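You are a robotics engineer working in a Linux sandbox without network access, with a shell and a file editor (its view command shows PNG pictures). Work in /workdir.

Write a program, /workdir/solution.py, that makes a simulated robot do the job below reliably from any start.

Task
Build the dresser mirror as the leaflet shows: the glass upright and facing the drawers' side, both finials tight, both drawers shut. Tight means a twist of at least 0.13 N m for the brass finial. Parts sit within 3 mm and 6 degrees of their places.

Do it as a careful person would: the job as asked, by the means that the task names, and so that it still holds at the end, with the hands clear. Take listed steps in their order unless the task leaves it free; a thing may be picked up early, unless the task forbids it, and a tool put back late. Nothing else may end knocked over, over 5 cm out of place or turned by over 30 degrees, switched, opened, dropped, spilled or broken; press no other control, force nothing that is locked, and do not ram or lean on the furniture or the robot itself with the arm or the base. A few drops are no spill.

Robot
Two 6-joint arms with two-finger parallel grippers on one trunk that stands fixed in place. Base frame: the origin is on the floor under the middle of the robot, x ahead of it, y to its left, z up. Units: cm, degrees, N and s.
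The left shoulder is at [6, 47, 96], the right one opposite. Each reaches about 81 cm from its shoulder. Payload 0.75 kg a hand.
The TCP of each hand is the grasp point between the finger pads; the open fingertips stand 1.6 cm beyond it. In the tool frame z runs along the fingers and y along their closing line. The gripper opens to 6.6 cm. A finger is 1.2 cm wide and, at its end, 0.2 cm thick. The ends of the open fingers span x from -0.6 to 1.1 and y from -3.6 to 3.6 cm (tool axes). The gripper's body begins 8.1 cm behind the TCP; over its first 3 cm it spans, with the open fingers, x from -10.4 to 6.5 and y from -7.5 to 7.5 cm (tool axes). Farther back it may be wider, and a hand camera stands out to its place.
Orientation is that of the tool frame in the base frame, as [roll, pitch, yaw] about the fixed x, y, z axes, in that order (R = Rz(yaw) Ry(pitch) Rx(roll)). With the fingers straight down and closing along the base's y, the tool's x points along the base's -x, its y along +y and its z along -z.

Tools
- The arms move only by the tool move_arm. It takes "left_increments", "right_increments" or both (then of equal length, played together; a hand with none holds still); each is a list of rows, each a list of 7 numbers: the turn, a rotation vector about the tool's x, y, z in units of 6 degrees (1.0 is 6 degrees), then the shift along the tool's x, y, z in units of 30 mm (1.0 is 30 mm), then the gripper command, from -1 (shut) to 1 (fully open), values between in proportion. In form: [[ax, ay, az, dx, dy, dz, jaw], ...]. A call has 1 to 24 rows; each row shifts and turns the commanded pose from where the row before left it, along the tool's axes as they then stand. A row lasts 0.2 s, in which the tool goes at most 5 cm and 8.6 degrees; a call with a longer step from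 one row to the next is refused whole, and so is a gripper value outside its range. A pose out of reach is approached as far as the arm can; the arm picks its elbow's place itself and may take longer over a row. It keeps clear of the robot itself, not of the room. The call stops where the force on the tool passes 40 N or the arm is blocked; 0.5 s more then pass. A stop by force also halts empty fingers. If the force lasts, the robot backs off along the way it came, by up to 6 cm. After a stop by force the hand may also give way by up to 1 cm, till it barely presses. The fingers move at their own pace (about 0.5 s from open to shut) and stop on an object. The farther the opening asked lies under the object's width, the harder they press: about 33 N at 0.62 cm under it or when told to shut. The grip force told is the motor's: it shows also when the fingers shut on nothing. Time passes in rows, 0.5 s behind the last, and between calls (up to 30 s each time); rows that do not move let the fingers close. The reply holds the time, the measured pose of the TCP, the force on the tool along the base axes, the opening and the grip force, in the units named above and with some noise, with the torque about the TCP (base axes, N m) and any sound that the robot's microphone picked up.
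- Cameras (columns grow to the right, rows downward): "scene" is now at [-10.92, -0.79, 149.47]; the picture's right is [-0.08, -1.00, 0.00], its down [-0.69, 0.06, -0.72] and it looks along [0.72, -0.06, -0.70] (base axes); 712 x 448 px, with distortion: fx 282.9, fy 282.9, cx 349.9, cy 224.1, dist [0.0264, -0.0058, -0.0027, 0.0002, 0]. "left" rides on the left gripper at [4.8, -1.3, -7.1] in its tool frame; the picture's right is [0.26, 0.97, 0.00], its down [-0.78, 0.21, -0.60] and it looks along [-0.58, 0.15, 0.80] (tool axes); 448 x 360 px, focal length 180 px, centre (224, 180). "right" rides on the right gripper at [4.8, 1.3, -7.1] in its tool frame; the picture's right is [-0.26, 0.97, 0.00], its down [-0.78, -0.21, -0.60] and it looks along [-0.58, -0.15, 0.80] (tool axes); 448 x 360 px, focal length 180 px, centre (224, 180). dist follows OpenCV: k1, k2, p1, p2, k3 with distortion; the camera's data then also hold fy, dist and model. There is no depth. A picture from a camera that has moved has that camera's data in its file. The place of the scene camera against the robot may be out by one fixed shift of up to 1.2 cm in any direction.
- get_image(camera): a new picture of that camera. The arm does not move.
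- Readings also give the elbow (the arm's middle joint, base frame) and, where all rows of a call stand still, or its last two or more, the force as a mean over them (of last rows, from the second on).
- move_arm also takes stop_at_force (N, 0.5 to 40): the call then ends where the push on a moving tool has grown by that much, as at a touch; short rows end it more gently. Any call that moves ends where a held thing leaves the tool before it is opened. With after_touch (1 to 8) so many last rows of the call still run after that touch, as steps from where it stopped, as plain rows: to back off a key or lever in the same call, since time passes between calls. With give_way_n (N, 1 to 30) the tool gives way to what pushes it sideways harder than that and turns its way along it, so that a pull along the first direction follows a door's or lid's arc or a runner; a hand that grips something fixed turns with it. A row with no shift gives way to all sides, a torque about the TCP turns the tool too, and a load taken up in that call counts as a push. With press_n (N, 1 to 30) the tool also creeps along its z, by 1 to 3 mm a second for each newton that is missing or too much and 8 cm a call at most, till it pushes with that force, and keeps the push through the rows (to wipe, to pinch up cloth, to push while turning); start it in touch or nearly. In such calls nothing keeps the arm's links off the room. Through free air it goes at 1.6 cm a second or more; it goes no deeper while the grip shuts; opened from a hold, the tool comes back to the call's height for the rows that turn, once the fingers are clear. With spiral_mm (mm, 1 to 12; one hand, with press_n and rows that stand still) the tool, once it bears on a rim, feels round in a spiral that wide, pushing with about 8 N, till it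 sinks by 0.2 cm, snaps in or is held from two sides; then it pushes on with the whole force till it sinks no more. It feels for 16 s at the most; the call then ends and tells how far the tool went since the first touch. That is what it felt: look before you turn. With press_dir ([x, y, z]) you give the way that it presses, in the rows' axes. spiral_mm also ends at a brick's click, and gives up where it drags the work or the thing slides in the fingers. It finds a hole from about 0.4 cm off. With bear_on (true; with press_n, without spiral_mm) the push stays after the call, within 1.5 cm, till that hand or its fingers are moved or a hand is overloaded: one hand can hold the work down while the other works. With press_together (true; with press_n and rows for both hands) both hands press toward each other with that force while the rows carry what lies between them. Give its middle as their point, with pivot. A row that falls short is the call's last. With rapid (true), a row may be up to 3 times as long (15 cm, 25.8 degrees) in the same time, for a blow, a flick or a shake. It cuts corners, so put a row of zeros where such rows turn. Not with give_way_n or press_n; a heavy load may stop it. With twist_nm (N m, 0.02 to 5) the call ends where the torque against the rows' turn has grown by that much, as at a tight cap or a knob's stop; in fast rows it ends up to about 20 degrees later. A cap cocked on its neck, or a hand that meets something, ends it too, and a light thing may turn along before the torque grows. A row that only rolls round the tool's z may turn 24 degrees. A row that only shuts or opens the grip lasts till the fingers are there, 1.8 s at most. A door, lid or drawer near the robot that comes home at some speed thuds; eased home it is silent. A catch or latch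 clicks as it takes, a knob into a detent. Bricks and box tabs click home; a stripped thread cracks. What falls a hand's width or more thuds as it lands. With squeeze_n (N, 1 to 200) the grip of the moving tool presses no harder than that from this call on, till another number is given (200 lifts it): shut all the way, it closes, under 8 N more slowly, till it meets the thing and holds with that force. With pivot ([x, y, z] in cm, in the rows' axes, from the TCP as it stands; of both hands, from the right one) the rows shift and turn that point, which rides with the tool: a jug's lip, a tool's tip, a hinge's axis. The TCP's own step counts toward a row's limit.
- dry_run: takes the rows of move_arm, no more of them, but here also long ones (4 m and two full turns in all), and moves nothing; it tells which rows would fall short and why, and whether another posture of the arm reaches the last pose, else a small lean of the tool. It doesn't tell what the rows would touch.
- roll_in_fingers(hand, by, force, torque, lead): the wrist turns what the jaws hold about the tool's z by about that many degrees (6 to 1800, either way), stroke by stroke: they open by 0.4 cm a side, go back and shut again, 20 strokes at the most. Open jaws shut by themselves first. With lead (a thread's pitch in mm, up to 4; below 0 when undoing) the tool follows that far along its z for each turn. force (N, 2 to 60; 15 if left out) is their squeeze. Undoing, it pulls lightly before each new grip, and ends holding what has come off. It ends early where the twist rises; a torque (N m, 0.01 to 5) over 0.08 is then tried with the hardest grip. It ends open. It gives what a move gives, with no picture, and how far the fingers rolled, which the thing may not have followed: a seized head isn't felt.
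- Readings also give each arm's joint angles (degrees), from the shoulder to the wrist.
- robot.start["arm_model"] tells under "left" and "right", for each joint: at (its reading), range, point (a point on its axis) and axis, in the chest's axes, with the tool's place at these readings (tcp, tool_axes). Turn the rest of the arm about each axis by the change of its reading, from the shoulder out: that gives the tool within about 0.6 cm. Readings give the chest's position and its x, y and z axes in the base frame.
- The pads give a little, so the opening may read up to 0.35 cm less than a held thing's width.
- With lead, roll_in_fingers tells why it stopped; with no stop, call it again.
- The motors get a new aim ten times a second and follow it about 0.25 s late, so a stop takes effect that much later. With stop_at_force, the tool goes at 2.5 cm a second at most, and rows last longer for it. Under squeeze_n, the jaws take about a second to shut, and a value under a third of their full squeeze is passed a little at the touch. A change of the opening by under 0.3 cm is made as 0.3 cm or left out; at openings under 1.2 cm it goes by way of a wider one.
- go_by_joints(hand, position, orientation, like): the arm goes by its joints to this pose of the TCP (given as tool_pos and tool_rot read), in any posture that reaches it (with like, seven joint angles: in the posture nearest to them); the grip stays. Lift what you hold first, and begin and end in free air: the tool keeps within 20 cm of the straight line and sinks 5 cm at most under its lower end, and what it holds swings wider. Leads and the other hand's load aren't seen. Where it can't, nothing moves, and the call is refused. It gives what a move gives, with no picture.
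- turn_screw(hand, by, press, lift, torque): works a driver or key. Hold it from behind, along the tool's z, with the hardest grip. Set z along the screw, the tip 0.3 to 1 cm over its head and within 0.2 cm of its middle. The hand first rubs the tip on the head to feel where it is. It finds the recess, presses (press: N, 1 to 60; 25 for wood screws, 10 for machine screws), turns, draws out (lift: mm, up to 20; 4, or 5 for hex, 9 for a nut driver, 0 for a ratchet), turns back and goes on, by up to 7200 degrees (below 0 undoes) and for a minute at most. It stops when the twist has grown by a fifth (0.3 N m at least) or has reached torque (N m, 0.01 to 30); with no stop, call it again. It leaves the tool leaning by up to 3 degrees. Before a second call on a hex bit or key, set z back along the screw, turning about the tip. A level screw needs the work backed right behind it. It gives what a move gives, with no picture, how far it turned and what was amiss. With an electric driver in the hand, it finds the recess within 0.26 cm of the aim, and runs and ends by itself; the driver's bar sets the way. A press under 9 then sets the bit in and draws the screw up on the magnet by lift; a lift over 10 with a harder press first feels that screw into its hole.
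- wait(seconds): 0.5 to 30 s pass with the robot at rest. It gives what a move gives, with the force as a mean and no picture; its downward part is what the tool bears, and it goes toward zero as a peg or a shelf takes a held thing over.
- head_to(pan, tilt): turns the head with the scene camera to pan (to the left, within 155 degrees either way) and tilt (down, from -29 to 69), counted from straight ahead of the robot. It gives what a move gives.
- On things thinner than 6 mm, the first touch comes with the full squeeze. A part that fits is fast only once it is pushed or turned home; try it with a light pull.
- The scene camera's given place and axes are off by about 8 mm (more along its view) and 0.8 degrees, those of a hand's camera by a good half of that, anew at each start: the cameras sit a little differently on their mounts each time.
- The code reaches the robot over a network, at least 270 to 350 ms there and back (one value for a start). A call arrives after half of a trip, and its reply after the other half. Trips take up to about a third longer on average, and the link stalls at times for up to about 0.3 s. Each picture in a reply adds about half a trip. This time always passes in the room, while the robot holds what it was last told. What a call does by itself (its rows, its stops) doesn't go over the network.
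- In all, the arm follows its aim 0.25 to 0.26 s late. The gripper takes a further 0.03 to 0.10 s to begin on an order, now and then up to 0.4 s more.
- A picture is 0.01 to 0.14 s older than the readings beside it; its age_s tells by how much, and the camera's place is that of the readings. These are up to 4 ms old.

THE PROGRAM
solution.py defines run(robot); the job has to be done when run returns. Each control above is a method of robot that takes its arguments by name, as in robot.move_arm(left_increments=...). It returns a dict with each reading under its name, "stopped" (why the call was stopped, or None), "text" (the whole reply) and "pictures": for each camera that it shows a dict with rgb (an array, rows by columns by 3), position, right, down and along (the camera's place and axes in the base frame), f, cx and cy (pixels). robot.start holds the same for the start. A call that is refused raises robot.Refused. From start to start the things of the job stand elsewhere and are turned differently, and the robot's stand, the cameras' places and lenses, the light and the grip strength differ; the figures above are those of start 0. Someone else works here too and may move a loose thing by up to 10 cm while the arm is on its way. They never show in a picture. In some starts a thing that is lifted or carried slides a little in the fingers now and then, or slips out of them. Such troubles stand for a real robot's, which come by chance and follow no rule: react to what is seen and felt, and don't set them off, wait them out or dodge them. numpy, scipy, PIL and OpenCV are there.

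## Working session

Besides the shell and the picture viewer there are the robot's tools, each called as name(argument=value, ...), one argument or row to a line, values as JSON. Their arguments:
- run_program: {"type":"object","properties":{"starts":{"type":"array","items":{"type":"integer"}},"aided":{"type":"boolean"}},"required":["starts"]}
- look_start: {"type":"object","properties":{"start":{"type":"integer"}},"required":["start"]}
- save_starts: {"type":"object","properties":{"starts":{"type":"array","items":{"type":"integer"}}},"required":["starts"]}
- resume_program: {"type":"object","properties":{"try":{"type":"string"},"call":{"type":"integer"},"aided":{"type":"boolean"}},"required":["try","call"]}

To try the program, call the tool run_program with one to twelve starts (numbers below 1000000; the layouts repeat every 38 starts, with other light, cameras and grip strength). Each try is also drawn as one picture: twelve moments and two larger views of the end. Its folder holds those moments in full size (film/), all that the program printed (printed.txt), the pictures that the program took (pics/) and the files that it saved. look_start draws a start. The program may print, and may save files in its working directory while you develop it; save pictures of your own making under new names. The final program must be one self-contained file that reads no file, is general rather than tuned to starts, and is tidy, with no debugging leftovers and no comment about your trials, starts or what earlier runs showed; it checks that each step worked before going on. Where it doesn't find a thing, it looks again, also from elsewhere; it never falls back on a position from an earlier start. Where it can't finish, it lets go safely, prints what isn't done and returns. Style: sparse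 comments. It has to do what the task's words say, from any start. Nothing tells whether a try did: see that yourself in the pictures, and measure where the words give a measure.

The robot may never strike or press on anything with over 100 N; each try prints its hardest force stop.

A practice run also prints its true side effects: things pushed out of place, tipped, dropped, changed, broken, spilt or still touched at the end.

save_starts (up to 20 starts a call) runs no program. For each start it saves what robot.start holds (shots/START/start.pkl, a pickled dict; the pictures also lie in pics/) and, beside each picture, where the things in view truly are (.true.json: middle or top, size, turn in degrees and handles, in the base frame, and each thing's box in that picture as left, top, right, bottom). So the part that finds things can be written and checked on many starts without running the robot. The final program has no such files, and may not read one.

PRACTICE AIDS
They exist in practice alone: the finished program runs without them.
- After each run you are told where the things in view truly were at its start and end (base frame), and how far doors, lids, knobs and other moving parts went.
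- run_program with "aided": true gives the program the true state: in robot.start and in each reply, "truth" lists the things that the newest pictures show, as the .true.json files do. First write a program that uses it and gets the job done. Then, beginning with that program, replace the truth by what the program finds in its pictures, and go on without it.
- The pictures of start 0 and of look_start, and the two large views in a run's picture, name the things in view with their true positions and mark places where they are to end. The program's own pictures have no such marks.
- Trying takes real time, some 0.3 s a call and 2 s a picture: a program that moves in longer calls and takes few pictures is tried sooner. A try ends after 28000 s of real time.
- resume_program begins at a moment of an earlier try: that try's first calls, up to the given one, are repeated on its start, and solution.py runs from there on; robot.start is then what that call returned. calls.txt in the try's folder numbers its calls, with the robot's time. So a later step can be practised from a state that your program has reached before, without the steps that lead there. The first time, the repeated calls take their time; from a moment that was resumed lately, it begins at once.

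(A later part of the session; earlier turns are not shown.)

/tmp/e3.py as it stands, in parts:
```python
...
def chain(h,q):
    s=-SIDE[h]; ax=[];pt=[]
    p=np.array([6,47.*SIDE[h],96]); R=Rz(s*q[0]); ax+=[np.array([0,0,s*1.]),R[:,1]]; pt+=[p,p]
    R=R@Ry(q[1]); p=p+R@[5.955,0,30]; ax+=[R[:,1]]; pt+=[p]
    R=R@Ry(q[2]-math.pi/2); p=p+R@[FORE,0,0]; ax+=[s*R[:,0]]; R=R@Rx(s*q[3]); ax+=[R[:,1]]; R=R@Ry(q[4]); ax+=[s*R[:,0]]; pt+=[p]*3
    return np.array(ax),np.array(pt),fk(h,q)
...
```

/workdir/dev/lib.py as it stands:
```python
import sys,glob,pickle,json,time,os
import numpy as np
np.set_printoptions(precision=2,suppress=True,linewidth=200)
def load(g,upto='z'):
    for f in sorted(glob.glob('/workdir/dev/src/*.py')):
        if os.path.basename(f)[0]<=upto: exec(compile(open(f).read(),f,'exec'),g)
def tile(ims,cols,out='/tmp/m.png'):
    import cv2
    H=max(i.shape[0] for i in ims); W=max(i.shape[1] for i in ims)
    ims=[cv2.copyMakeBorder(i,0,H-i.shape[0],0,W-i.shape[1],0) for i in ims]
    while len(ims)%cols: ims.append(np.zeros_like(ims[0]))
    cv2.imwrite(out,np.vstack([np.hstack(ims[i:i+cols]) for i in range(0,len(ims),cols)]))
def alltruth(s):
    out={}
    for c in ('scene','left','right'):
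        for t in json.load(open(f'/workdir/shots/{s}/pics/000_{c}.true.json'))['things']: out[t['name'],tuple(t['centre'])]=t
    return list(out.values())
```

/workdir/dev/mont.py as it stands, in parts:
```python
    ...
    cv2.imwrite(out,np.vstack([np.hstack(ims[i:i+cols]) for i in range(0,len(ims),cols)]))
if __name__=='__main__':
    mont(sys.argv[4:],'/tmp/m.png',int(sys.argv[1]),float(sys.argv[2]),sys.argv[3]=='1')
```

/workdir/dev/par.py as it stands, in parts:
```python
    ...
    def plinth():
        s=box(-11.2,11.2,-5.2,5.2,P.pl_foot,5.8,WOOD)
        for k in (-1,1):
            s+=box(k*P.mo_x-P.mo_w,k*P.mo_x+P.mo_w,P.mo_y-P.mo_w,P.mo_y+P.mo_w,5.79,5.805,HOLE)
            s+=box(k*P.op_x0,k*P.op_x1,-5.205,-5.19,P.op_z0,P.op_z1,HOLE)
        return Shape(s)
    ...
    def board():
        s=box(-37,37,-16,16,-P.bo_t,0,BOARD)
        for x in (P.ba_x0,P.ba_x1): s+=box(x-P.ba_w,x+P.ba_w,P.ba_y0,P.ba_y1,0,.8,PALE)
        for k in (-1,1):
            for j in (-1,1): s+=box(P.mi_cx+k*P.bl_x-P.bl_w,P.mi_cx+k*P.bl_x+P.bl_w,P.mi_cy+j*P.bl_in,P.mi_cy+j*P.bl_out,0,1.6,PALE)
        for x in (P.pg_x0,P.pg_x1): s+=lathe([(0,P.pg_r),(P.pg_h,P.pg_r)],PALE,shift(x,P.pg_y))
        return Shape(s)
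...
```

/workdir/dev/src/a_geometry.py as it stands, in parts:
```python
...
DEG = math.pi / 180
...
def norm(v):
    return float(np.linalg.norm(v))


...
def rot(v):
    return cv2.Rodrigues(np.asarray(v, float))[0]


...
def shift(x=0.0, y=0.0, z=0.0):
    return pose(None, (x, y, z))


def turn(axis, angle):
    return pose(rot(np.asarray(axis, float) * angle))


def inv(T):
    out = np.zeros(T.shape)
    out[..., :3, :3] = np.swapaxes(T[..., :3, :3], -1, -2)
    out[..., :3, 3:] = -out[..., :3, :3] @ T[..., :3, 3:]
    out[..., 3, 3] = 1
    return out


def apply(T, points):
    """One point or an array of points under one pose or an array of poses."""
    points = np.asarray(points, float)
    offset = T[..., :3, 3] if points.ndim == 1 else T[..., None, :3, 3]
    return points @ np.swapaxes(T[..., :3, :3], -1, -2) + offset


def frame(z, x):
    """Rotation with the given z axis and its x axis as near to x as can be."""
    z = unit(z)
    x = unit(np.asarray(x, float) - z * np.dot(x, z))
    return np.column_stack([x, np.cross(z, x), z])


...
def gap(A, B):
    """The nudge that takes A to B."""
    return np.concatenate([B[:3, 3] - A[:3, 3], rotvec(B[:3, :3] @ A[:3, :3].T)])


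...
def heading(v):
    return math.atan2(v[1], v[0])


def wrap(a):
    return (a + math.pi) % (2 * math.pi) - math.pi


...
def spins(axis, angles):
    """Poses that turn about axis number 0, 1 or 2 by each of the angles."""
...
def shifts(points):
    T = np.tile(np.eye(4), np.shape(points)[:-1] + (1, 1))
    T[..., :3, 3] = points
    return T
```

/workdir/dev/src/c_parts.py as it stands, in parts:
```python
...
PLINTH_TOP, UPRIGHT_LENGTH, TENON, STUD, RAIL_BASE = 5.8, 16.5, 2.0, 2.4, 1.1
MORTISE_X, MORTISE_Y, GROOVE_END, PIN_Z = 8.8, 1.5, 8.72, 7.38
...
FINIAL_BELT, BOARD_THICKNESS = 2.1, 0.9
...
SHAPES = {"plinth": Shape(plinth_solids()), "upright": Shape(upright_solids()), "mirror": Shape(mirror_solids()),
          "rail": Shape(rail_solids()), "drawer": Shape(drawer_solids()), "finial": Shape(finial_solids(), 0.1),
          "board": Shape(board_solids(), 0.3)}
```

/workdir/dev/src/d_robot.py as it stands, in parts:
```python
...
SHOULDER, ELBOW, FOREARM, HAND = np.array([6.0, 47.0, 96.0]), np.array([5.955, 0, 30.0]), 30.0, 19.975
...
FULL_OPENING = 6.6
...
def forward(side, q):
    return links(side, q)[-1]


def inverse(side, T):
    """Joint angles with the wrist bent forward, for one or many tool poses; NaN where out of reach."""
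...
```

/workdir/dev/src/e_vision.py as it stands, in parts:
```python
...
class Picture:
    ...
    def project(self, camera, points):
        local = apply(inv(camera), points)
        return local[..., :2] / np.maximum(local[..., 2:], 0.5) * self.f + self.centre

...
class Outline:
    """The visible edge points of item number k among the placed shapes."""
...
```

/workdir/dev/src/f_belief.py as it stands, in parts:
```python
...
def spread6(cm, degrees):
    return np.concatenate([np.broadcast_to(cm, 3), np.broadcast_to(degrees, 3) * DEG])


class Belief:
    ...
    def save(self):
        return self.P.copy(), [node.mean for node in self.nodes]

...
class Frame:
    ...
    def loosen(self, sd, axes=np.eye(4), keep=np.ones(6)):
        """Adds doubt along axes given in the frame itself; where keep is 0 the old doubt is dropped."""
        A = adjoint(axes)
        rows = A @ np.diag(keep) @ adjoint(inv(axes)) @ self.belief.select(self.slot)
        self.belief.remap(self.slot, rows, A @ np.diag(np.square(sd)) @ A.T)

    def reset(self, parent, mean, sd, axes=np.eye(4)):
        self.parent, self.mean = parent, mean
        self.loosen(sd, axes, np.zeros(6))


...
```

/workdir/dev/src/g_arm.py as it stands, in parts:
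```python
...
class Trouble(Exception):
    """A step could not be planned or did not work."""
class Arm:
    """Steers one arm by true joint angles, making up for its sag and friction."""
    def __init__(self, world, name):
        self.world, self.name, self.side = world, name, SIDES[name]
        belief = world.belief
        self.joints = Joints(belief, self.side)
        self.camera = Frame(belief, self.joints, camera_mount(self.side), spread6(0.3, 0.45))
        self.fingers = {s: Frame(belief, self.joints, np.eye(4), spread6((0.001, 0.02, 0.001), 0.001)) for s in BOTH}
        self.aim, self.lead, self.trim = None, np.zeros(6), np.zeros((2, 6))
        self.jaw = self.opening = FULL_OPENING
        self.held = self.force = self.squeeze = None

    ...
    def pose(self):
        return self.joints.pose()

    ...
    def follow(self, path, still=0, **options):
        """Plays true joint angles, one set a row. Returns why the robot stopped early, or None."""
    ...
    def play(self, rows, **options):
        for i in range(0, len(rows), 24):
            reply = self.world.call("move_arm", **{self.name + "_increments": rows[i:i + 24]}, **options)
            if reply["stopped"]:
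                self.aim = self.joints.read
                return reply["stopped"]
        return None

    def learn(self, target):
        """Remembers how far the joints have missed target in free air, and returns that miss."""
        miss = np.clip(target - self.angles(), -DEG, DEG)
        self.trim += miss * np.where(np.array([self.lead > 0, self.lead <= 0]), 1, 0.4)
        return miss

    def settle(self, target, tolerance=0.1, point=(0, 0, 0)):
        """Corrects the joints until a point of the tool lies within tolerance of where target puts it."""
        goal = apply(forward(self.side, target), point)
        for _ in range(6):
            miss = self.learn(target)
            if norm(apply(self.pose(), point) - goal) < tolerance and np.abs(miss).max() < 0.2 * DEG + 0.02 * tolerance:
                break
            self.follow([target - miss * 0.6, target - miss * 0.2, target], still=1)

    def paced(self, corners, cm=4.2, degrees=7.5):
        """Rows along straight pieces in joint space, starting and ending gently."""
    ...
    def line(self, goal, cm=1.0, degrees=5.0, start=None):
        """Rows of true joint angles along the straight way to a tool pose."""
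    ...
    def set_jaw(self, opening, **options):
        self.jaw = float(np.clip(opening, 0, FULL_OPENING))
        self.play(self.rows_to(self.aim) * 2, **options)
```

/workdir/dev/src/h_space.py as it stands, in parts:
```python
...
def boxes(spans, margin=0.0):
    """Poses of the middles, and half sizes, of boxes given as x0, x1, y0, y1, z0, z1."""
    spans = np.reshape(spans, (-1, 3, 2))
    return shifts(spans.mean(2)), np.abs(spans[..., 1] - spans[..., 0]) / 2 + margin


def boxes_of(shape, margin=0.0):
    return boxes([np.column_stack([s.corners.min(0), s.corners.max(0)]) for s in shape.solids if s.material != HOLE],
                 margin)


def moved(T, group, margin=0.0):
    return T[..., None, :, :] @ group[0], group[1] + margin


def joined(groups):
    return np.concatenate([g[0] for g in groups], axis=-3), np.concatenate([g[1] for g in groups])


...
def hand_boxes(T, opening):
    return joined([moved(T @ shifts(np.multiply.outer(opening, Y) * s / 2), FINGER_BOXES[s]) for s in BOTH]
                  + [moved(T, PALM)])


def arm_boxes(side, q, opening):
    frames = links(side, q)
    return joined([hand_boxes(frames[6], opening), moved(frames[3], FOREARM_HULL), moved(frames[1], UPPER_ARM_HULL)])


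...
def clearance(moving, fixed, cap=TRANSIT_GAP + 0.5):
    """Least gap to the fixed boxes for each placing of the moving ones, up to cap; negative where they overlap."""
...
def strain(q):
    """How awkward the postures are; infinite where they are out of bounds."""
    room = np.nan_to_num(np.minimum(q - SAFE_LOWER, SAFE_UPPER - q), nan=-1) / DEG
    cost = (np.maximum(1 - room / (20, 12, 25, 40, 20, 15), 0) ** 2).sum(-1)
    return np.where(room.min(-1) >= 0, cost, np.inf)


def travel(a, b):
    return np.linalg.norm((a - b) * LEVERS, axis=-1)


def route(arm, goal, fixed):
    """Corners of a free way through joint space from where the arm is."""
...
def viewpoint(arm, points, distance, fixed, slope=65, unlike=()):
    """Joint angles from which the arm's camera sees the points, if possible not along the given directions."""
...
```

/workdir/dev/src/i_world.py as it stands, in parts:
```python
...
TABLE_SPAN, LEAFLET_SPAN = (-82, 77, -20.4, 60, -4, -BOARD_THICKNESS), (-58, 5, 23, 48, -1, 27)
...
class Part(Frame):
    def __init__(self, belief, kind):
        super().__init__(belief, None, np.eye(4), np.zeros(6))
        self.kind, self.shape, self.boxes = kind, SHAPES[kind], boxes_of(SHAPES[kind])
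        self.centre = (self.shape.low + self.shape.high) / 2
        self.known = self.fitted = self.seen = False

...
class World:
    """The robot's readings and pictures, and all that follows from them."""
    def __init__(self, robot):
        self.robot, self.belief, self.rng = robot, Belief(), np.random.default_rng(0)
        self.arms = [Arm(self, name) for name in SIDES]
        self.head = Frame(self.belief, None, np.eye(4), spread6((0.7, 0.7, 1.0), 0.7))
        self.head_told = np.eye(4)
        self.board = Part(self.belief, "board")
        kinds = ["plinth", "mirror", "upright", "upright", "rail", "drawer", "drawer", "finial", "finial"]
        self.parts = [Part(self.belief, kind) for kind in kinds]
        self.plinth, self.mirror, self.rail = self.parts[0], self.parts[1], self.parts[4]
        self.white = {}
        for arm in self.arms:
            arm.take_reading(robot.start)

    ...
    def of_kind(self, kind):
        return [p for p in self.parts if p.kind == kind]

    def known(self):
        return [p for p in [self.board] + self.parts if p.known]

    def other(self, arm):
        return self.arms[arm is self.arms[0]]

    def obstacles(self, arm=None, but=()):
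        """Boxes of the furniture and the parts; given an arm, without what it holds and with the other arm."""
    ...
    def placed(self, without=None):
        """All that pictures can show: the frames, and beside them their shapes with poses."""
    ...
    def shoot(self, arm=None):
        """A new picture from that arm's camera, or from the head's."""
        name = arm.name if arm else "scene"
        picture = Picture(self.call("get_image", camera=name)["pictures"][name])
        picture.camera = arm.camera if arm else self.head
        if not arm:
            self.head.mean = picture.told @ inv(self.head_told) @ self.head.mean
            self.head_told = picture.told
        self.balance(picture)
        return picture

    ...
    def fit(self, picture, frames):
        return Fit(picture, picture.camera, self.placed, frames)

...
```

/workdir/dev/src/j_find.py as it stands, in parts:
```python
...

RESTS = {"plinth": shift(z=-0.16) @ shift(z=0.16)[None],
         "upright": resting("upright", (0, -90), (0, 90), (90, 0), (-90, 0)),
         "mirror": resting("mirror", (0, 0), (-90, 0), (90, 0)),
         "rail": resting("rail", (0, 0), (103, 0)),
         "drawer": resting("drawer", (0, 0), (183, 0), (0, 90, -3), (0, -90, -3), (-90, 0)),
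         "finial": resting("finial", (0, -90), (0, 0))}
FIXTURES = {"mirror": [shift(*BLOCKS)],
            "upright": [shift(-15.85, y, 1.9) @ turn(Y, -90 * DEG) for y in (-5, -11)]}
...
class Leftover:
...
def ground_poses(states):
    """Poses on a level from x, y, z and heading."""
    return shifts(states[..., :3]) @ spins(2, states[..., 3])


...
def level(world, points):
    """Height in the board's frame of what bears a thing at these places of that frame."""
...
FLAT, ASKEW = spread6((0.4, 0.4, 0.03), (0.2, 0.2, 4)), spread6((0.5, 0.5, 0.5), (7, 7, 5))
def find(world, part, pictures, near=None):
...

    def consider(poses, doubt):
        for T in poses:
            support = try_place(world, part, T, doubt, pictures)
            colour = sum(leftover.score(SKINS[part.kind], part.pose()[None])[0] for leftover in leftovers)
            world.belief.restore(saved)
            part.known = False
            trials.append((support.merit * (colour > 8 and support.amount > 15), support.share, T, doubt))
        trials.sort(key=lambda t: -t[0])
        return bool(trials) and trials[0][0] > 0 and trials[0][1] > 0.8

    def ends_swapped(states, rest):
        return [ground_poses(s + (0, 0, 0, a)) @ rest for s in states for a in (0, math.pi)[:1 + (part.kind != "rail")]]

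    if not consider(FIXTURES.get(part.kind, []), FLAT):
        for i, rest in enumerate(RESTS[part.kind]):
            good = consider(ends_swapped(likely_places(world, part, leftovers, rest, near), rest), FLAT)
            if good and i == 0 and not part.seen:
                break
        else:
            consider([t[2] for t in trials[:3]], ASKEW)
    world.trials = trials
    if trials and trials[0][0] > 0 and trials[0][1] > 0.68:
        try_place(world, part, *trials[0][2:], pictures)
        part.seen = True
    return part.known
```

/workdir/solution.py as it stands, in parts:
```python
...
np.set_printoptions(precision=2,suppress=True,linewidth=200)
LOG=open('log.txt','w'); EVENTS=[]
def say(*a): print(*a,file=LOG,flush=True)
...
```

```bash
cd /workdir/dev; cat > src/k_grasp.py <<'E'
# ---------------------------------------------------------------- choosing grasps

PAD_X, STAND_OFF, LIFT = 0.3, 5.0, 4.0
Grasp = collections.namedtuple("Grasp", "tool width opening depth cost")


def grasps_about(point, closing, width, cost=0.0, depths=(0.5, 1.15), slack=2.4, angles=range(0, 360, 15)):
    """Tool poses that pinch at a point from all round the closing line; depth is the pinch's place on the fingers."""
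    base = pose(frame(-Z, np.cross(closing, -Z)) if abs(closing[2]) < 0.5 else frame(Y, np.cross(closing, Y)), point)
    return [Grasp(base @ turn(Y, angle * DEG) @ turn(Z, flip) @ shift(-PAD_X, 0, -depth), width,
                  min(width + slack, FULL_OPENING), depth, cost + 0.5 * (depth - min(depths)))
            for angle in angles for flip in (0, math.pi) for depth in depths]


def grasp_set(kind, *families):
    """The grasps whose way in is not blocked by the part itself, as a Grasp of arrays."""
    grasps = Grasp(*map(np.array, zip(*itertools.chain(*families))))
    if kind is None:
        return grasps
    hands = hand_boxes(grasps.tool[:, None] @ shifts(np.outer((0, -1.5, -3, -STAND_OFF), Z)), grasps.opening[:, None])
    ok = clearance(hands, boxes_of(SHAPES[kind])).min(1) > 0.3
    return Grasp(*[a[ok] for a in grasps])


GRASPS = {
    "plinth": grasp_set(None, *[
        grasps_about((s * x, y, PLINTH_TOP - 0.4), closing, width, abs(angle) / 20, (1.4,), 1.1, (angle,))
        for s in BOTH for x, y, closing, width in ((10.375, MORTISE_Y, X, 1.65), (MORTISE_X, 3.725, Y, 2.95))
        for angle in (0, -7, 7, -14, 14, -20, 20)]),
    "upright": grasp_set("upright", *[grasps_about((0, 0, z), Y, 2.0, abs(z - 6) / 10) for z in (4.5, 7, 10, 13.5)],
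                         grasps_about((0, 0, 6), X, 2.2, 0.2)),
    "mirror": grasp_set("mirror", *[grasps_about((x, 0, 13.05), Y, 1.28, abs(x) / 4, (0.9,)) for x in (-3, 0, 3)]),
    "rail": grasp_set("rail", grasps_about((0, 0, 2.45), Y, 1.16, 0, (0.9,)),
                      *[grasps_about((s * 6.5, 0, 0.75), Y, 2.4, 2, (1.45,)) for s in BOTH]),
    "drawer": grasp_set("drawer", *[grasps_about((0, y, 2.0), X, 5.48, y / 10, (0.8,)) for y in (1.6, 2.8)],
                        *[grasps_about((s * 2.54, 3.5, 2.2), X, 0.4, 1.5, (1.0,), 1.8) for s in BOTH]),
    "finial": grasp_set("finial", grasps_about((0, 0, FINIAL_BELT), Y, 2.4, 0, (1.0,))),
}


def nth(grasps, i):
    return Grasp(*[a[i] for a in grasps])


def grasp_costs(arm, grasps, ways, fixed):
    """Cost of each grasp along each way of a part (ways x stages x 4 x 4); the hand opens at the last stage."""
    costs = np.full((len(ways), len(grasps.tool)), np.inf)
    i, j = np.nonzero(np.einsum("wk,gk->wg", ways[:, -1, 2, :3], grasps.tool[:, :3, 2]) < 0.1)
    stages = [(k, 0) for k in range(ways.shape[1])][::-1] + [(-1, STAND_OFF)]
    q = np.zeros((0, len(i), 6))
    for k, back in stages:
        step = inverse(arm.side, ways[i, k] @ grasps.tool[j] @ shift(z=-back))
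        q = np.concatenate([q, step[None]])
        ok = np.isfinite(strain(step)) & (np.abs(step - q[0]).max(1) < 1.2)
        i, j, q = i[ok], j[ok], q[:, ok]
    if len(i):
        room = clearance(arm_boxes(arm.side, q[0], grasps.opening[j]), fixed, 1.0)
        i, j, q, room = i[room > 0.2], j[room > 0.2], q[:, room > 0.2], room[room > 0.2]
    if len(i):
        on_the_way = clearance(arm_boxes(arm.side, q[1:], grasps.opening[j]), fixed, 1.0).min(0)
        costs[i, j] = np.where(on_the_way > 0.3, strain(q).mean(0) + strain(q).max(0) + 2 - room - on_the_way, np.inf)
    return costs


def lowered(poses):
    """Ways that come down on the poses from above."""
    return np.stack([shift(z=LIFT) @ poses, poses], axis=1)


def alike(part, T):
    """All poses that look the same as T, as far as its grasps tell them apart."""
    if part.kind == "finial":
        upright = abs(T[2, 2]) > 0.7
        return T @ spins(2, np.arange(24) * 15 * DEG) if upright else pose(frame(T[:3, 2], Z), T[:3, 3])[None]
    return T @ spins(2, np.array([0, math.pi])) if part.kind == "rail" else T[None]


def free_spots(world, part, keep_off, count=260):
    """Resting poses for a part on the board or the table, well clear of everything else."""
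    B, rng, rests = world.board.pose(), world.rng, RESTS[part.kind]
    rests = {"mirror": rests[1:], "rail": rests[:1], "finial": rests[1:], "drawer": rests[[0, 0, 2, 3]]}.get(part.kind, rests)
    states = rng.uniform((-58, -19, 0, -math.pi), (58, 20, 0, math.pi), (40 * count, 4))
    states[:, 2] = level(world, states)
    poses = ground_poses(states) @ rests[rng.integers(len(rests), size=len(states))]
    outline = apply(poses, list(itertools.product(*zip(part.shape.low, part.shape.high))))
    footprint = states[:, None, :3] + (outline - states[:, None, :3]) * (0.6 if part.kind == "upright" else 1)
    even = np.all([level(world, footprint + d) == states[:, 2:3] for d in (X, -X, Y, -Y)], axis=(0, 2))
    poses = B @ poses[even & (outline[..., 1].min(1) > TABLE_SPAN[2] + 1.5)]
    poses = poses[np.linalg.norm(poses[:, None, :2, 3] - SHOULDER[:2] * [(1, 1), (1, -1)], axis=2).min(1) < 62]
    floor = apply(poses, part.shape.corners)[..., 2].min(1)
    things, halves = joined([world.obstacles(but=[part]), *keep_off])
    tops = things[:, 2, 3] + (np.abs(things[:, 2, :3]) * halves).sum(1)
    room = np.zeros(len(poses))
    for height in np.unique(floor.round()):
        here = floor.round() == height
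        above = tops > floor[here].max() + 0.4
        room[here] = clearance(moved(poses[here], part.boxes), (things[above], halves[above]), 3.0)
    return poses[room > 2.2][:count]


def plan_carry(world, part, ways, extra_cost=None, keep_off=None):
    """First carry on the cheapest route that brings a part along one of the ways.

    Returns the arm, the grasp, the part's pose that the grasp refers to, and either the number of the way or a
    pose to lay the part down in for a new grasp. With keep_off, the part is only cleared away from those boxes.
    """
    grasps, fixed = GRASPS[part.kind], world.obstacles(but=[part])
    starts = alike(part, part.pose())
    take = np.array([grasp_costs(arm, grasps, lowered(starts), fixed) for arm in world.arms]) + grasps.cost
    take += part.failures
    give = np.array([grasp_costs(arm, grasps, ways, world.obstacles(but=[part] + world.parts * bool(keep_off)))
                     for arm in world.arms])
    if extra_cost:
        give += extra_cost(ways[:, -1, None] @ grasps.tool)
    total, spots = take.min(1) + give.min(1), None
    if keep_off or total.min() > 5:
        spots = free_spots(world, part, keep_off or [])
        lay = np.array([grasp_costs(arm, grasps, lowered(spots), fixed) for arm in world.arms])
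        again = lay + grasps.cost
        if part.kind == "finial":
            again[:] = np.array([[grasp_costs(arm, grasps, lowered(alike(part, T)), PLATFORM).min(0) for T in spots]
                                 for arm in world.arms])
        onward = give.min(1)
        for _ in range(3):
            rest = np.minimum((again + onward[:, None]).min((0, 2)), 100) + 4
            onward = np.minimum(give.min(1), (lay + rest[:, None]).min(1))
        relayed = take.min(1) + (lay + rest[:, None]).min(1)
        if keep_off or relayed.min() < total.min():
            total = relayed
        else:
            spots = None
    if total.min() > (200 if keep_off else 90):
        raise Trouble(f"no grasp brings the {part.kind} to its place")
    a, g = np.unravel_index(total.argmin(), total.shape)
    target = int(give[a, :, g].argmin()) if spots is None else spots[(lay[a, :, g] + rest).argmin()]
    say('plan', part.kind, world.arms[a].name, g, 'cost %.1f' % total.min(), 'take %.1f' % take[a, :, g].min(), 'spot' if spots is not None else 'direct')
    return world.arms[a], g, starts[take[a, :, g].argmin()], target


E
cat > src/m_skills.py <<'E'
# ---------------------------------------------------------------- looking, taking and laying down

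class Handler(World):
    def go(self, arm, q):
        stopped = arm.follow(arm.paced(route(arm, q, self.obstacles(arm))), still=1)
        if stopped:
            raise Trouble(f"the {arm.name} arm was stopped: {stopped}")
        arm.learn(q, 0.5)

    def go_to_pose(self, arm, T):
        q = inverse(arm.side, T)
        if np.isnan(q).any():
            raise Trouble(f"the {arm.name} arm cannot reach that far")
        self.go(arm, q)

    def withdraw(self, arm):
        if travel(arm.angles(), REST) > 6:
            self.go(arm, REST)

    def glide(self, arm, T, tolerance=None, point=(0, 0, 0), cm=1.0):
        """A straight move, then corrections until a point of the tool is within tolerance."""
        path = arm.line(T, cm)
        stopped = arm.follow(path, still=1)
        if stopped:
            raise Trouble(f"the {arm.name} arm was stopped: {stopped}")
        if tolerance:
            arm.settle(path[-1], tolerance, point)

    def look(self, arm=None):
        """Takes a picture in and marks the parts that it does not bear out."""
        picture = self.shoot(arm)
        picture.support = self.absorb(picture)
        for part, support in picture.support.items():
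            if support.amount > 20 and not 0.42 < support.share < 0.65:
                part.doubted = support.share < 0.5
        return picture

    def watch(self, arm, points, distance, slope=65, unlike=()):
        """Brings an empty hand's camera to bear on the points."""
        arm.jaw = FULL_OPENING
        self.go(arm, viewpoint(arm, points, distance, self.obstacles(arm), slope, unlike))

    def nearest_arm(self, point):
        return self.arms[int(point[1] < 0)]

    def find_board(self):
        for arm in self.arms:
            self.fit(self.shoot(arm), list(arm.fingers.values()))
            self.withdraw(arm)
        for pan, tilt in ((0, 46), (20, 46), (-20, 46), (0, 35), (0, 58)):
            self.call("head_to", pan=pan, tilt=tilt)
            if find_board(self, self.shoot()):
                return
        raise Trouble("the project board is not in sight")

    def survey(self):
        """Finds all parts that are not known, from new places each round."""
        for spots in (((-17, -1), (19, -1)), ((-22, 9), (24, -9)), ((-3, 0), (30, 8)), ((-35, -5), (42, -5))):
            missing = [p for p in self.parts if not p.known]
            if not missing:
                return
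            for arm, (x, y) in zip(self.arms, spots):
                points = apply(self.board.pose(), [(x + a, y + b, 2) for a in (-8, 8) for b in (-6, 6)])
                self.watch(arm, points, 27, 75)
            pictures = [self.look(arm) for arm in (None, *self.arms)]
            for part in missing:
                find(self, part, pictures)

    def confirm(self, arm, part):
        """Makes sure by the hand's camera that a loose part still lies as planned."""
        before, middle = part.pose(), part.middle()
        picture = self.look(arm)
        support = picture.support.get(part)
        if support is None or support.share < 0.62:
            find(self, part, [picture], middle)
        if not part.known or norm(part.middle() - middle) > 1.5 or norm(gap(before, part.pose())[3:]) > 20 * DEG:
            raise Trouble(f"the {part.kind} is not where it was")

    def take(self, arm, part, grasp, stand_off=STAND_OFF):
        def tool(back):
            return part.pose() @ grasp.tool @ shift(z=-back)

        self.withdraw(self.other(arm))
        arm.jaw = grasp.opening
        self.go_to_pose(arm, tool(stand_off))
        self.confirm(arm, part)
        self.glide(arm, tool(2.0), 0.25)
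        self.confirm(arm, part)
        tip = (PAD_X, 0, grasp.depth)
        self.glide(arm, tool(1.2), 0.12, tip, 0.5)
        self.glide(arm, tool(0), 0.15, tip, 0.5)
        arm.set_jaw(0)
        if not -0.6 < arm.opening - grasp.width < 0.3 or arm.opening < 0.1:
            self.let_go(arm, grasp.opening)
            part.doubted = True
            raise Trouble(f"the fingers missed the {part.kind}")
        # The pads square the part up and centre it between them.
        actual, closing = inv(part.pose()) @ arm.pose(), grasp.tool[:3, 1]
        pinch = apply(actual, tip)
        pinch -= closing * ((pinch - apply(grasp.tool, tip)) @ closing)
        at_pinch = pose(rot(np.cross(actual[:3, 1], closing)) @ actual[:3, :3], pinch)
        part.reset(arm.joints, shift(*tip) @ inv(at_pinch), spread6((0.15, 0.06, 0.15), (1.5, 2.5, 1.2)), at_pinch)
        arm.held, arm.grasp = part, grasp

    def lift(self, arm, height=LIFT):
        self.glide(arm, shift(z=height) @ arm.pose())
        self.check_hold(arm)

    def check_hold(self, arm, viewer=None):
        """Looks where the held part is, allowing that it may have slid in the fingers."""
        part, picture = arm.held, self.shoot(viewer or arm)
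        pinch, saved = inv(part.mean) @ shift(PAD_X, 0, arm.grasp.depth), self.belief.save()
        for cm, degrees in ((0.03, 0.25), (0.25, 3), (0.7, 10)):
            self.belief.restore(saved)
            part.loosen(spread6((cm, cm / 5, cm), (degrees / 3, degrees, degrees / 3)), pinch)
            support = self.absorb(picture).get(part)
            if support is None or support.share > 0.7:
                return
        if arm.opening < arm.grasp.width - 0.7:
            raise Trouble(f"the {part.kind} has slipped from the fingers")

    def let_go(self, arm, opening, back=STAND_OFF):
        arm.held = None
        arm.set_jaw(opening)
        self.glide(arm, arm.pose() @ shift(z=-back))

    def come_to_rest(self, part, doubt=FLAT):
        """Takes the part to lie flat below where it is."""
        T, rests = inv(self.board.pose()) @ part.pose(), RESTS[part.kind]
        rest = rests[(rests[:, 2, :3] @ T[2, :3]).argmax()]
        middle, R = apply(T, part.centre), T[:3, :3] @ rest[:3, :3].T
        height = 0 if part is self.plinth else level(self, middle)
        T = ground_poses(np.array([*middle[:2], height, math.atan2(R[1, 0] - R[0, 1], R[0, 0] + R[1, 1])])) @ rest
        part.reset(self.board, T, doubt, inv(T) @ shift(*apply(T, part.centre)))

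    def lay_down(self, arm, T):
        part = arm.held
        self.go_to_pose(arm, shift(z=LIFT) @ T @ inv(part.mean))
        self.check_hold(arm)
        self.glide(arm, shift(z=0.6) @ T @ inv(part.mean), 0.15)
        self.glide(arm, shift(z=-0.08) @ T @ inv(part.mean), cm=0.2)
        self.come_to_rest(part)
        self.let_go(arm, arm.grasp.opening)
        self.look(arm)

    def bring(self, part, ways, extra_cost=None, keep_off=None):
        """Picks a part up, with a change of grasp if need be; returns the arm and the way that it can go."""
        for _ in range(4):
            arm, g, T, target = plan_carry(self, part, ways, extra_cost, keep_off)
            part.mean = inv(self.board.pose()) @ T
            if part.kind in ("finial", "rail"):
                part.reset(self.board, part.mean, FLAT, inv(part.mean) @ shift(*apply(part.mean, part.centre)))
            self.take(arm, part, nth(GRASPS[part.kind], g))
            self.lift(arm)
            if isinstance(target, int):
                return arm, target
            self.lay_down(arm, target)
            if keep_off:
                return None
        raise Trouble(f"the {part.kind} cannot be taken the right way")


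E
python3 - <<'E'
p='/workdir/dev/src/g_arm.py'; s=open(p).read()
s=s.replace('''    def learn(self, target):
        """Remembers how far the joints have missed target in free air, and returns that miss."""
        miss = np.clip(target - self.angles(), -DEG, DEG)
        self.trim += miss * np.where(np.array([self.lead > 0, self.lead <= 0]), 1, 0.4)
        return miss
''','''    def learn(self, target, gain):
        """Remembers some of how far the joints have missed target in free air, and returns that miss."""
        miss = np.clip(target - self.angles(), -DEG, DEG)
        self.trim += gain * miss * np.where(np.array([self.lead > 0, self.lead <= 0]), 1, 0.5)
        return miss
''').replace('''            miss = self.learn(target)
            if norm(apply(self.pose(), point) - goal) < tolerance and np.abs(miss).max() < 0.2 * DEG + 0.02 * tolerance:
                break
''','''            miss = self.learn(target, 0.5)
            if norm(apply(self.pose(), point) - goal) < tolerance and np.abs(miss).max() < 0.6 * DEG + 0.03 * tolerance:
                break
''').replace("self.held = self.force = self.squeeze = None","self.held = self.grasp = self.force = self.squeeze = None")
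open(p,'w').write(s)
p='/workdir/dev/src/i_world.py'; s=open(p).read()
s=s.replace("self.known = self.fitted = self.seen = False","self.known = self.fitted = self.seen = self.doubted = False\n        self.failures = 0")
open(p,'w').write(s)
p='/workdir/dev/src/j_find.py'; s=open(p).read()
s=s.replace('''{"plinth": shift(z=-0.16) @ shift(z=0.16)[None],''','''{"plinth": np.eye(4)[None],''')
s=s.replace('''    def consider(poses, doubt):''','''    def consider(poses, doubt, enough=0.8):''').replace("trials[0][1] > 0.8\n","trials[0][1] > enough\n")
s=s.replace("consider(FIXTURES.get(part.kind, []), FLAT):","consider(FIXTURES.get(part.kind, []), FLAT, 0.68):")
s=s.replace("        part.seen = True\n","        part.seen, part.doubted = True, False\n")
open(p,'w').write(s)
E
cat > src/n_plinth.py <<'E'
# ---------------------------------------------------------------- sliding the plinth within reach of both arms

def plinth_state(world):
    T = inv(world.board.pose()) @ world.plinth.pose()
    return np.array([T[0, 3], T[1, 3], 0, heading(T[:3, 0])])


def plinth_hull(world, states):
    """The plinth's box at these states, raised so that the board does not count as in its way."""
    return moved(world.board.pose() @ ground_poses(states), boxes([-11.2, 11.2, -5.2, 5.2, 0.4, PLINTH_TOP]))


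def fixtures_and_their_parts(world):
    """Boxes that the plinth has to go round."""
    stay = [p for p in world.known() if p.kind in ("mirror", "upright") and not p.fitted]
    poses, halves = world.board.hull()
    return joined([(poses[1:], halves[1:])] + [p.hull() for p in stay])


def awkwardness(world, states):
    """Grows with the reach to the uprights' tops, and as the drawers' side turns away or leaves the board."""
    poses = ground_poses(states)
    tops = apply(world.board.pose() @ poses, [(-MORTISE_X, MORTISE_Y, 0), (MORTISE_X, MORTISE_Y, 0)])
    reach = np.linalg.norm(tops[..., :2] - SHOULDER[:2] * [(1, 1), (1, -1)], axis=-1).max(-1)
    overhang = -16 - apply(poses, [(-11.2, -5.2, 0), (11.2, -5.2, 0)])[..., 1].min(-1)
    return np.maximum(reach, 51.5) + (wrap(states[..., 3]) / (12 * DEG)) ** 2 + 0.3 * np.maximum(overhang + 0.5, 0) ** 2


def work_spot(world):
    states = np.array([(x, y, 0, a * DEG) for x in np.arange(-15, 25, 0.5) for y in np.arange(-13, 0, 0.5)
                       for a in range(-12, 13, 4)])
    room = clearance(plinth_hull(world, states), fixtures_and_their_parts(world))
    states = states[room > 1.3]
    return states[(awkwardness(world, states) + 0.01 * states[:, 1] - 0.1 * room[room > 1.3]).argmin()]


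def plan_slide(world, goal):
    """A way of the plinth's states to goal, the loose parts that lie in it, and an arm and grasp for its first stretch."""
    start, hard, rng = plinth_state(world), fixtures_and_their_parts(world), world.rng
    loose = [p for p in world.parts if p.known and p.kind in ("rail", "drawer", "finial")]
    tight, options = clearance(plinth_hull(world, start), hard), []
    turning = wrap(goal[3] - start[3])
    for n in range(300):
        end = np.array([*goal[:3], start[3] + turning - 2 * math.pi * np.sign(turning) * (n % 2) * (abs(turning) > 2)])
        vias = start + np.sort(rng.random((2, 4)), axis=0) * (end - start) + rng.normal(0, (2.5, 2.5, 0, 0), (2, 4))
        corners = [start, *vias[:min(n // 2, 1 + (n > 100))], end]
        steps = [norm((b - a) * (1, 1, 0, 12)) for a, b in zip(corners, corners[1:])]
        way = np.vstack([np.linspace(a, b, math.ceil(d), endpoint=False)
                         for a, b, d in zip(corners, corners[1:], steps)] + [end])
        hull = plinth_hull(world, way)
        if clearance(hull, hard, 1.2).min() >= min(tight - 0.1, 1.1) and np.abs(way[:, 1]).max() < 13.5:
            hit = [p for p in loose if clearance(hull, p.hull(), 1.5).min() < 1.3]
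            options.append((sum(steps) + 2 * len(steps) + 25 * len(hit), way, hit))
    grasps, fixed, plans = GRASPS["plinth"], world.obstacles(but=[world.plinth] + loose), []
    for cost, way, hit in sorted(options, key=lambda o: o[0])[:12]:
        poses = world.board.pose() @ ground_poses(way)
        tools = poses[:, None] @ grasps.tool
        q = np.array([inverse(arm.side, tools) for arm in world.arms])
        costs = strain(q) + np.array([strain(inverse(arm.side, tools @ shift(z=-3))) for arm in world.arms])
        costs[:, 1:][np.abs(np.diff(q, axis=1)).max(-1) > 1] = np.inf
        for a, arm in enumerate(world.arms):
            ok = np.isfinite(costs[a])
            if ok.any():
                room = clearance(arm_boxes(arm.side, q[a][ok], np.broadcast_to(grasps.opening, ok.shape)[ok]), fixed, 1)
                costs[a][ok] += np.where(room > 0.7, 0, np.inf)
        stretches, first = [], 0
        while first < len(way) - 1:
            worst = np.maximum.accumulate(costs[:, first:], axis=1)
            count = np.isfinite(worst).sum(1)
            if count.max() < 2:
                break
            merit = count - 3 * np.where(np.isfinite(worst), worst, 0).max(1) - 3 * (grasps.cost + world.plinth.failures)
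            a, g = np.unravel_index(np.where(count >= count.max() - 3 * (first + count.max() < len(way)), merit, -1e9).argmax(), merit.shape)
            stretches.append((world.arms[a], g, poses[first:first + max(count[a, g], 2)]))
            first += len(stretches[-1][2]) - 1
        else:
            plans.append((cost + 15 * len(stretches), way, hit, stretches))
    if not plans:
        raise Trouble("the plinth cannot be slid within reach")
    return min(plans, key=lambda p: p[0])[1:]


E
cat > hooks.py <<'E'
# ---- dev only
import pickle, time, traceback, os
np.set_printoptions(precision=2,suppress=True,linewidth=200)
LOG=open('log.txt','w'); DEV=dict(calls=0,pics=0,truth=None,t0=time.process_time())
def say(*a): print(f"[{DEV['calls']}]",*a,file=LOG,flush=True)
def deg6(d): return np.round(d/[1,1,1,DEG,DEG,DEG],2)
def truth_items(tr):
    out=[]; by=[t for t in tr if 'board' in t['name']]; byaw=by[0]['yaw']*DEG
    for t in tr:
        n=t['name'].split()[-1]; c=np.array(t['centre'],float); B=pose(rot(Z*t['yaw']*DEG),[c[0],c[1],74.9])
        if n in('plinth','rail','mirror','board'): out.append((n,B))
        if n=='drawer' and t['tilt']==0: out.append((n,B@shift(0,-3.25,0)))
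        if n=='upright': out.append((n,pose(frame(rot(Z*byaw)@-X,Z),c)@shift(z=-8.45)))
    return out
_call=World.call
def call(self,name,**a):
    r=_call(self,name,**a); DEV['calls']+=1; DEV['reply']=r
    if 'truth' in r and name=='get_image': DEV['truth']=r['truth']
    opts={k:v for k,v in a.items() if 'increments' not in k}
    if name!='get_image' and (r.get('stopped') or opts or 'sound' in r['text'] or 'hear' in r['text']):
        t=' '.join(l for l in r['text'].split('\n') if not l.startswith(('left_','right_','chest','head','clock')))
        say(name,opts,'->',r.get('stopped'),'|',t[:400])
    return r
World.call=call
def overlay(w,pic,tag=''):
    im=cv2.resize((255*(pic.rgb[...,::-1]/255.)**.7).astype(np.uint8),None,fx=2,fy=2,interpolation=cv2.INTER_CUBIC)
    frames,items=w.placed(); C=pic.camera.pose()
    for k,f in enumerate(frames):
        if isinstance(f,Part):
            o=Outline(pic,C,items,k)
            if len(o.points):
                for u,v in pic.project(C,apply(f.pose(),o.points))[::2]: cv2.circle(im,(int(2*u+1),int(2*v+1)),0,(0,255,0),-1)
    cv2.putText(im,f"{DEV['calls']} {tag}",(5,20),0,.7,(0,255,255),2)
    cv2.imwrite(f"o{DEV['calls']:04d}.jpg",im,[1,85])
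def versus_truth(w,parts):
    out=''
    if DEV['truth']:
        for p in parts:
            cs=[t for t in DEV['truth'] if t['name'].split()[-1]==p.kind]
            if cs and p.known:
                m=p.middle(); t=min(cs,key=lambda t:norm(m-t['centre'])); out+=f" {p.kind[:3]} err{np.round(m-t['centre'],1)} t{t['tilt']}"
    return out
_absorb=World.absorb
def absorb(self,pic):
    before={p:p.pose() for p in self.known()}; r=_absorb(self,pic)
    who=[a.name for a in self.arms if a.camera is pic.camera] or ['head']
    say('look',who[0],' '.join(f"{p.kind[:3]}:{s.share:.2f}/{s.amount:.0f}" for p,s in r.items()),versus_truth(self,[a.held for a in self.arms if a.held]+[self.plinth]))
    overlay(self,pic,who[0]); return r
World.absorb=absorb
_find=find
def find(w,part,pictures,near=None):
    t=time.process_time(); r=_find(w,part,pictures,near)
    say('find',part.kind,r,[(round(t[0]),round(float(t[1]),2)) for t in w.trials[:3]],part.middle(),versus_truth(w,[part]),'%.1fs'%(time.process_time()-t)); return r
def checkpoint(w,name):
    robot=w.robot; w.robot=None; w.trials=None
    state=dict(P=w.belief.P,means=[n.mean for n in w.belief.nodes],parents=[w.belief.nodes.index(n.parent) if getattr(n,'parent',None) else None for n in w.belief.nodes],
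      parts=[{k:v for k,v in vars(p).items() if k not in('belief','parent','mean','slot','shape','boxes')} for p in [w.board]+w.parts],
      arms=[dict(aim=a.aim,lead=a.lead,trim=a.trim,jaw=a.jaw,opening=a.opening,read=a.joints.read,held=w.parts.index(a.held) if a.held else None,grasp=tuple(a.grasp) if a.grasp else None) for a in w.arms],
      head_told=w.head_told,white={w.belief.nodes.index(k):v for k,v in w.white.items()},calls=DEV['calls'])
    w.robot=robot; pickle.dump(state,open(f"ck{DEV['calls']:04d}.pkl",'wb')); say('CHECKPOINT',name)
def restore(cls,robot,state):
    class Dummy: start=None
    keep=Arm.take_reading; Arm.take_reading=lambda s,r:None; w=cls(robot); Arm.take_reading=keep
    w.belief.P=state['P']
    for n,m,p in zip(w.belief.nodes,state['means'],state['parents']):
        n.mean=m
        if isinstance(n,Frame): n.parent=None if p is None else w.belief.nodes[p]
    for p,d in zip([w.board]+w.parts,state['parts']): vars(p).update(d)
    for a,d in zip(w.arms,state['arms']):
        a.aim,a.lead,a.trim,a.jaw,a.opening,a.joints.read=d['aim'],d['lead'],d['trim'],d['jaw'],d['opening'],d['read']
        a.held=None if d['held'] is None else w.parts[d['held']]; a.grasp=Grasp(*d['grasp']) if d['grasp'] else None
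    w.head_told=state['head_told']; w.white={w.belief.nodes[k]:v for k,v in state['white'].items()}; DEV['calls']=state['calls']
    return w
E
cat > /tmp/t3.py <<'E'
import sys; sys.path.insert(0,'/workdir/dev')
from lib import *
t0=time.time(); load(globals()); print('import',time.time()-t0, {k:len(g.tool) for k,g in GRASPS.items()})
exec(open('/workdir/dev/hooks.py').read().replace("LOG=open('log.txt','w')","LOG=sys.stdout"))
class Rb:
    def __init__(s,st): s.start=st
def ideal(s):
    st=pickle.load(open(f'/workdir/shots/{s}/start.pkl','rb')); w=Handler(Rb(st)); tr=alltruth(s); items=truth_items(tr)
    B=[T for n,T in items if n=='board'][0]; w.board.reset(None,B,np.zeros(6)); w.board.known=True
    for t in tr:
        if 'finial' in t['name']: items.append(('finial',pose(rot(Z*t['yaw']*DEG),[*t['centre'][:2],74.9])@RESTS['finial'][0]))
    for n,T in items:
        ps=[p for p in w.of_kind(n) if not p.known]
        if ps: ps[0].reset(w.board,inv(B)@T,np.zeros(6)); ps[0].known=True
    for a in w.arms: a.joints.read=REST
    return w
if __name__=='__main__':
  for s in map(int,sys.argv[1:]):
    w=ideal(s); t0=time.time(); g=work_spot(w)
    try:
        way,hit,st=plan_slide(w,g); print(s,'from',deg6(np.r_[plinth_state(w),0,0])[[0,1,3]],'goal',deg6(np.r_[g,0,0])[[0,1,3]],'awk %.1f'%awkwardness(w,g),len(way),[p.kind for p in hit],[(a.name,int(g),GRASPS['plinth'].cost[g]*20,len(p)) for a,g,p in st],'%.1fs'%(time.time()-t0))
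    except Trouble as e: print(s,e)
E
OMP_NUM_THREADS=1 python3 /tmp/t3.py $(seq 0 18) > /tmp/o1 & OMP_NUM_THREADS=1 python3 /tmp/t3.py $(seq 19 37) >/tmp/o2; wait; cat /tmp/o1 /tmp/o2 | sed 's/np.float64//g'; python3 -c "
import sys; sys.path.insert(0,'/workdir/dev')
from lib import *
load(globals(),'h'); print(forward(1,REST))"
```

```text
import 0.5257725715637207 {'plinth': 56, 'upright': 290, 'mirror': 62, 'rail': 92, 'drawer': 69, 'finial': 48}
0 from [  -3.5    1.9 -110. ] goal [  5.  -11.5   0. ] awk 53.8 29 ['finial', 'finial'] [('left', 41, (20.0), 22), ('right', 28, (0.0), 8)] 0.5s
1 from [0. 5. 0.] goal [  0. -10.   0.] awk 51.5 16 ['drawer'] [('left', 4, (7.0), 16)] 0.4s
2 from [0. 5. 0.] goal [  3.5 -10.    0. ] awk 51.5 18 ['drawer'] [('left', 0, (0.0), 18)] 0.5s
3 from [ -3.94   4.74 -78.  ] goal [  5.  -11.5   0. ] awk 53.6 26 ['finial'] [('left', 41, (20.0), 17), ('right', 28, (0.0), 10)] 0.5s
4 from [-0.07  5.   -0.  ] goal [  0. -10.   0.] awk 51.5 17 ['drawer', 'finial'] [('right', 32, (7.0), 17)] 0.4s
5 from [0. 5. 0.] goal [ 10.  -11.5   0. ] awk 52.9 21 ['drawer', 'finial'] [('left', 4, (7.0), 21)] 0.4s
6 from [-0.06  5.    0.  ] goal [  5.5 -11.5   0. ] awk 52.3 20 ['drawer', 'finial'] [('left', 8, (14.0), 20)] 0.5s
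7 from [  2.2   3.3 -67. ] goal [ 13.  -10.5   0. ] awk 51.5 24 ['drawer', 'finial', 'finial'] [('left', 13, (20.0), 24)] 0.6s
8 from [ 0.09  5.   -0.  ] goal [  0.5 -11.5   0. ] awk 53.2 19 ['drawer'] [('left', 12, (20.0), 19)] 0.4s
9 from [0.07 5.   0.  ] goal [  5.  -11.5   0. ] awk 53.6 19 ['drawer'] [('left', 8, (14.0), 19)] 0.4s
10 from [ 1.64  3.43 85.  ] goal [ 10.5 -11.5   0. ] awk 52.8 36 ['drawer', 'finial'] [('left', 0, (0.0), 36)] 0.6s
11 from [0.04 5.01 0.  ] goal [  4.5 -10.    0. ] awk 51.5 18 ['drawer', 'finial'] [('left', 0, (0.0), 18)] 0.5s
12 from [ 3.44  3.56 66.  ] goal [  3.5 -10.    0. ] awk 51.5 22 ['drawer'] [('left', 0, (0.0), 22)] 0.5s
13 from [0. 5. 0.] goal [ -1.5 -11.5   0. ] awk 55.5 18 [] [('right', 36, (14.0), 18)] 0.3s
14 from [-0.1  5.   0. ] goal [  0. -10.   0.] awk 51.5 17 ['finial'] [('left', 4, (7.0), 17)] 0.3s
15 from [-2.9  2.4 96. ] goal [  0.5 -11.5   0. ] awk 56.7 26 ['rail', 'finial'] [('left', 20, (14.0), 26)] 0.3s
16 from [-0.01  5.   -0.  ] goal [  4. -10.   0.] awk 51.5 17 ['rail', 'drawer'] [('left', 0, (0.0), 17)] 0.4s
17 from [0. 5. 0.] goal [ 14.  -11.5   0. ] awk 53.7 25 ['drawer'] [('left', 1, (0.0), 25)] 0.4s
18 from [0. 5. 0.] goal [  5.5 -11.5   0. ] awk 53.2 20 ['drawer', 'finial'] [('left', 8, (14.0), 20)] 0.4s
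import 0.5243253707885742 {'plinth': 56, 'upright': 290, 'mirror': 62, 'rail': 92, 'drawer': 69, 'finial': 48}
19 from [ -1.27   3.98 -79.  ] goal [  0. -10.   0.] awk 51.5 23 ['finial'] [('right', 43, (0.0), 23)] 0.5s
20 from [-0.03  5.    0.  ] goal [ 14.  -11.5   0. ] awk 54.6 28 ['drawer', 'finial'] [('left', 1, (0.0), 28)] 0.5s
21 from [0. 5. 0.] goal [ -1.  -11.5   0. ] awk 52.8 18 ['drawer', 'finial'] [('right', 28, (0.0), 18)] 0.4s
22 from [ -3.    3.1 -89. ] goal [  0. -10.   0.] awk 51.5 25 ['drawer', 'finial'] [('right', 28, (0.0), 25)] 0.5s
23 from [0. 5. 0.] goal [  0. -10.   0.] awk 51.5 16 ['finial'] [('left', 0, (0.0), 16)] 0.4s
24 from [0. 5. 0.] goal [  0. -10.   0.] awk 51.5 16 ['drawer', 'finial'] [('left', 0, (0.0), 16)] 0.4s
25 from [ 7.75  2.57 96.  ] goal [ 14.  -10.5   0. ] awk 51.5 26 ['rail', 'drawer'] [('left', 0, (0.0), 26)] 0.4s
26 from [ -7.9   4.2 178. ] goal [  7.  -11.5   0. ] awk 53.2 45 ['drawer', 'finial', 'finial'] [('left', 22, (14.0), 45)] 0.5s
27 from [-0.  5.  0.] goal [ -1. -11.   0.] awk 51.7 18 ['drawer', 'finial'] [('right', 32, (7.0), 18)] 0.4s
28 from [0. 5. 0.] goal [  8.5 -10.    0. ] awk 51.5 20 ['drawer', 'finial', 'finial'] [('left', 0, (0.0), 20)] 0.5s
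29 from [ -4.    5.6 -79. ] goal [  3.5 -10.    0. ] awk 51.5 25 ['finial', 'finial'] [('right', 55, (20.0), 25)] 0.5s
30 from [ -3.23   1.94 -86.  ] goal [  6. -10.   0.] awk 51.5 25 ['drawer'] [('left', 45, (7.0), 25)] 0.6s
31 from [-6.65  4.17 -0.  ] goal [ 13. -10.   0.] awk 51.5 30 ['rail', 'drawer'] [('left', 1, (0.0), 30)] 0.5s
32 from [ 0.09  5.   -0.  ] goal [  6.  -11.5   0. ] awk 52.8 19 ['rail', 'drawer'] [('left', 4, (7.0), 19)] 0.4s
33 from [ 0.09  5.   -0.  ] goal [  9. -10.   0.] awk 51.5 22 ['drawer', 'finial'] [('left', 0, (0.0), 22)] 0.5s
34 from [0. 5. 0.] goal [ 13.  -10.5   0. ] awk 51.5 27 ['drawer', 'finial'] [('left', 1, (0.0), 27)] 0.5s
35 from [0. 5. 0.] goal [  0. -10.   0.] awk 51.5 16 ['drawer', 'finial'] [('right', 28, (0.0), 16)] 0.4s
36 from [ -4.02   5.14 180.  ] goal [  3.5 -10.    0. ] awk 51.5 43 ['drawer', 'finial'] [('left', 26, (20.0), 43)] 0.5s
37 from [ 6.68  4.58 93.  ] goal [  1.  -11.5   0. ] awk 52.5 29 ['drawer'] [('left', 11, (20.0), 29)] 0.4s
[[ -0.98  -0.09   0.17  31.97]
 [ -0.09   1.     0.02  49.27]
 [ -0.17   0.    -0.98 108.65]
 [  0.     0.     0.     1.  ]]
```

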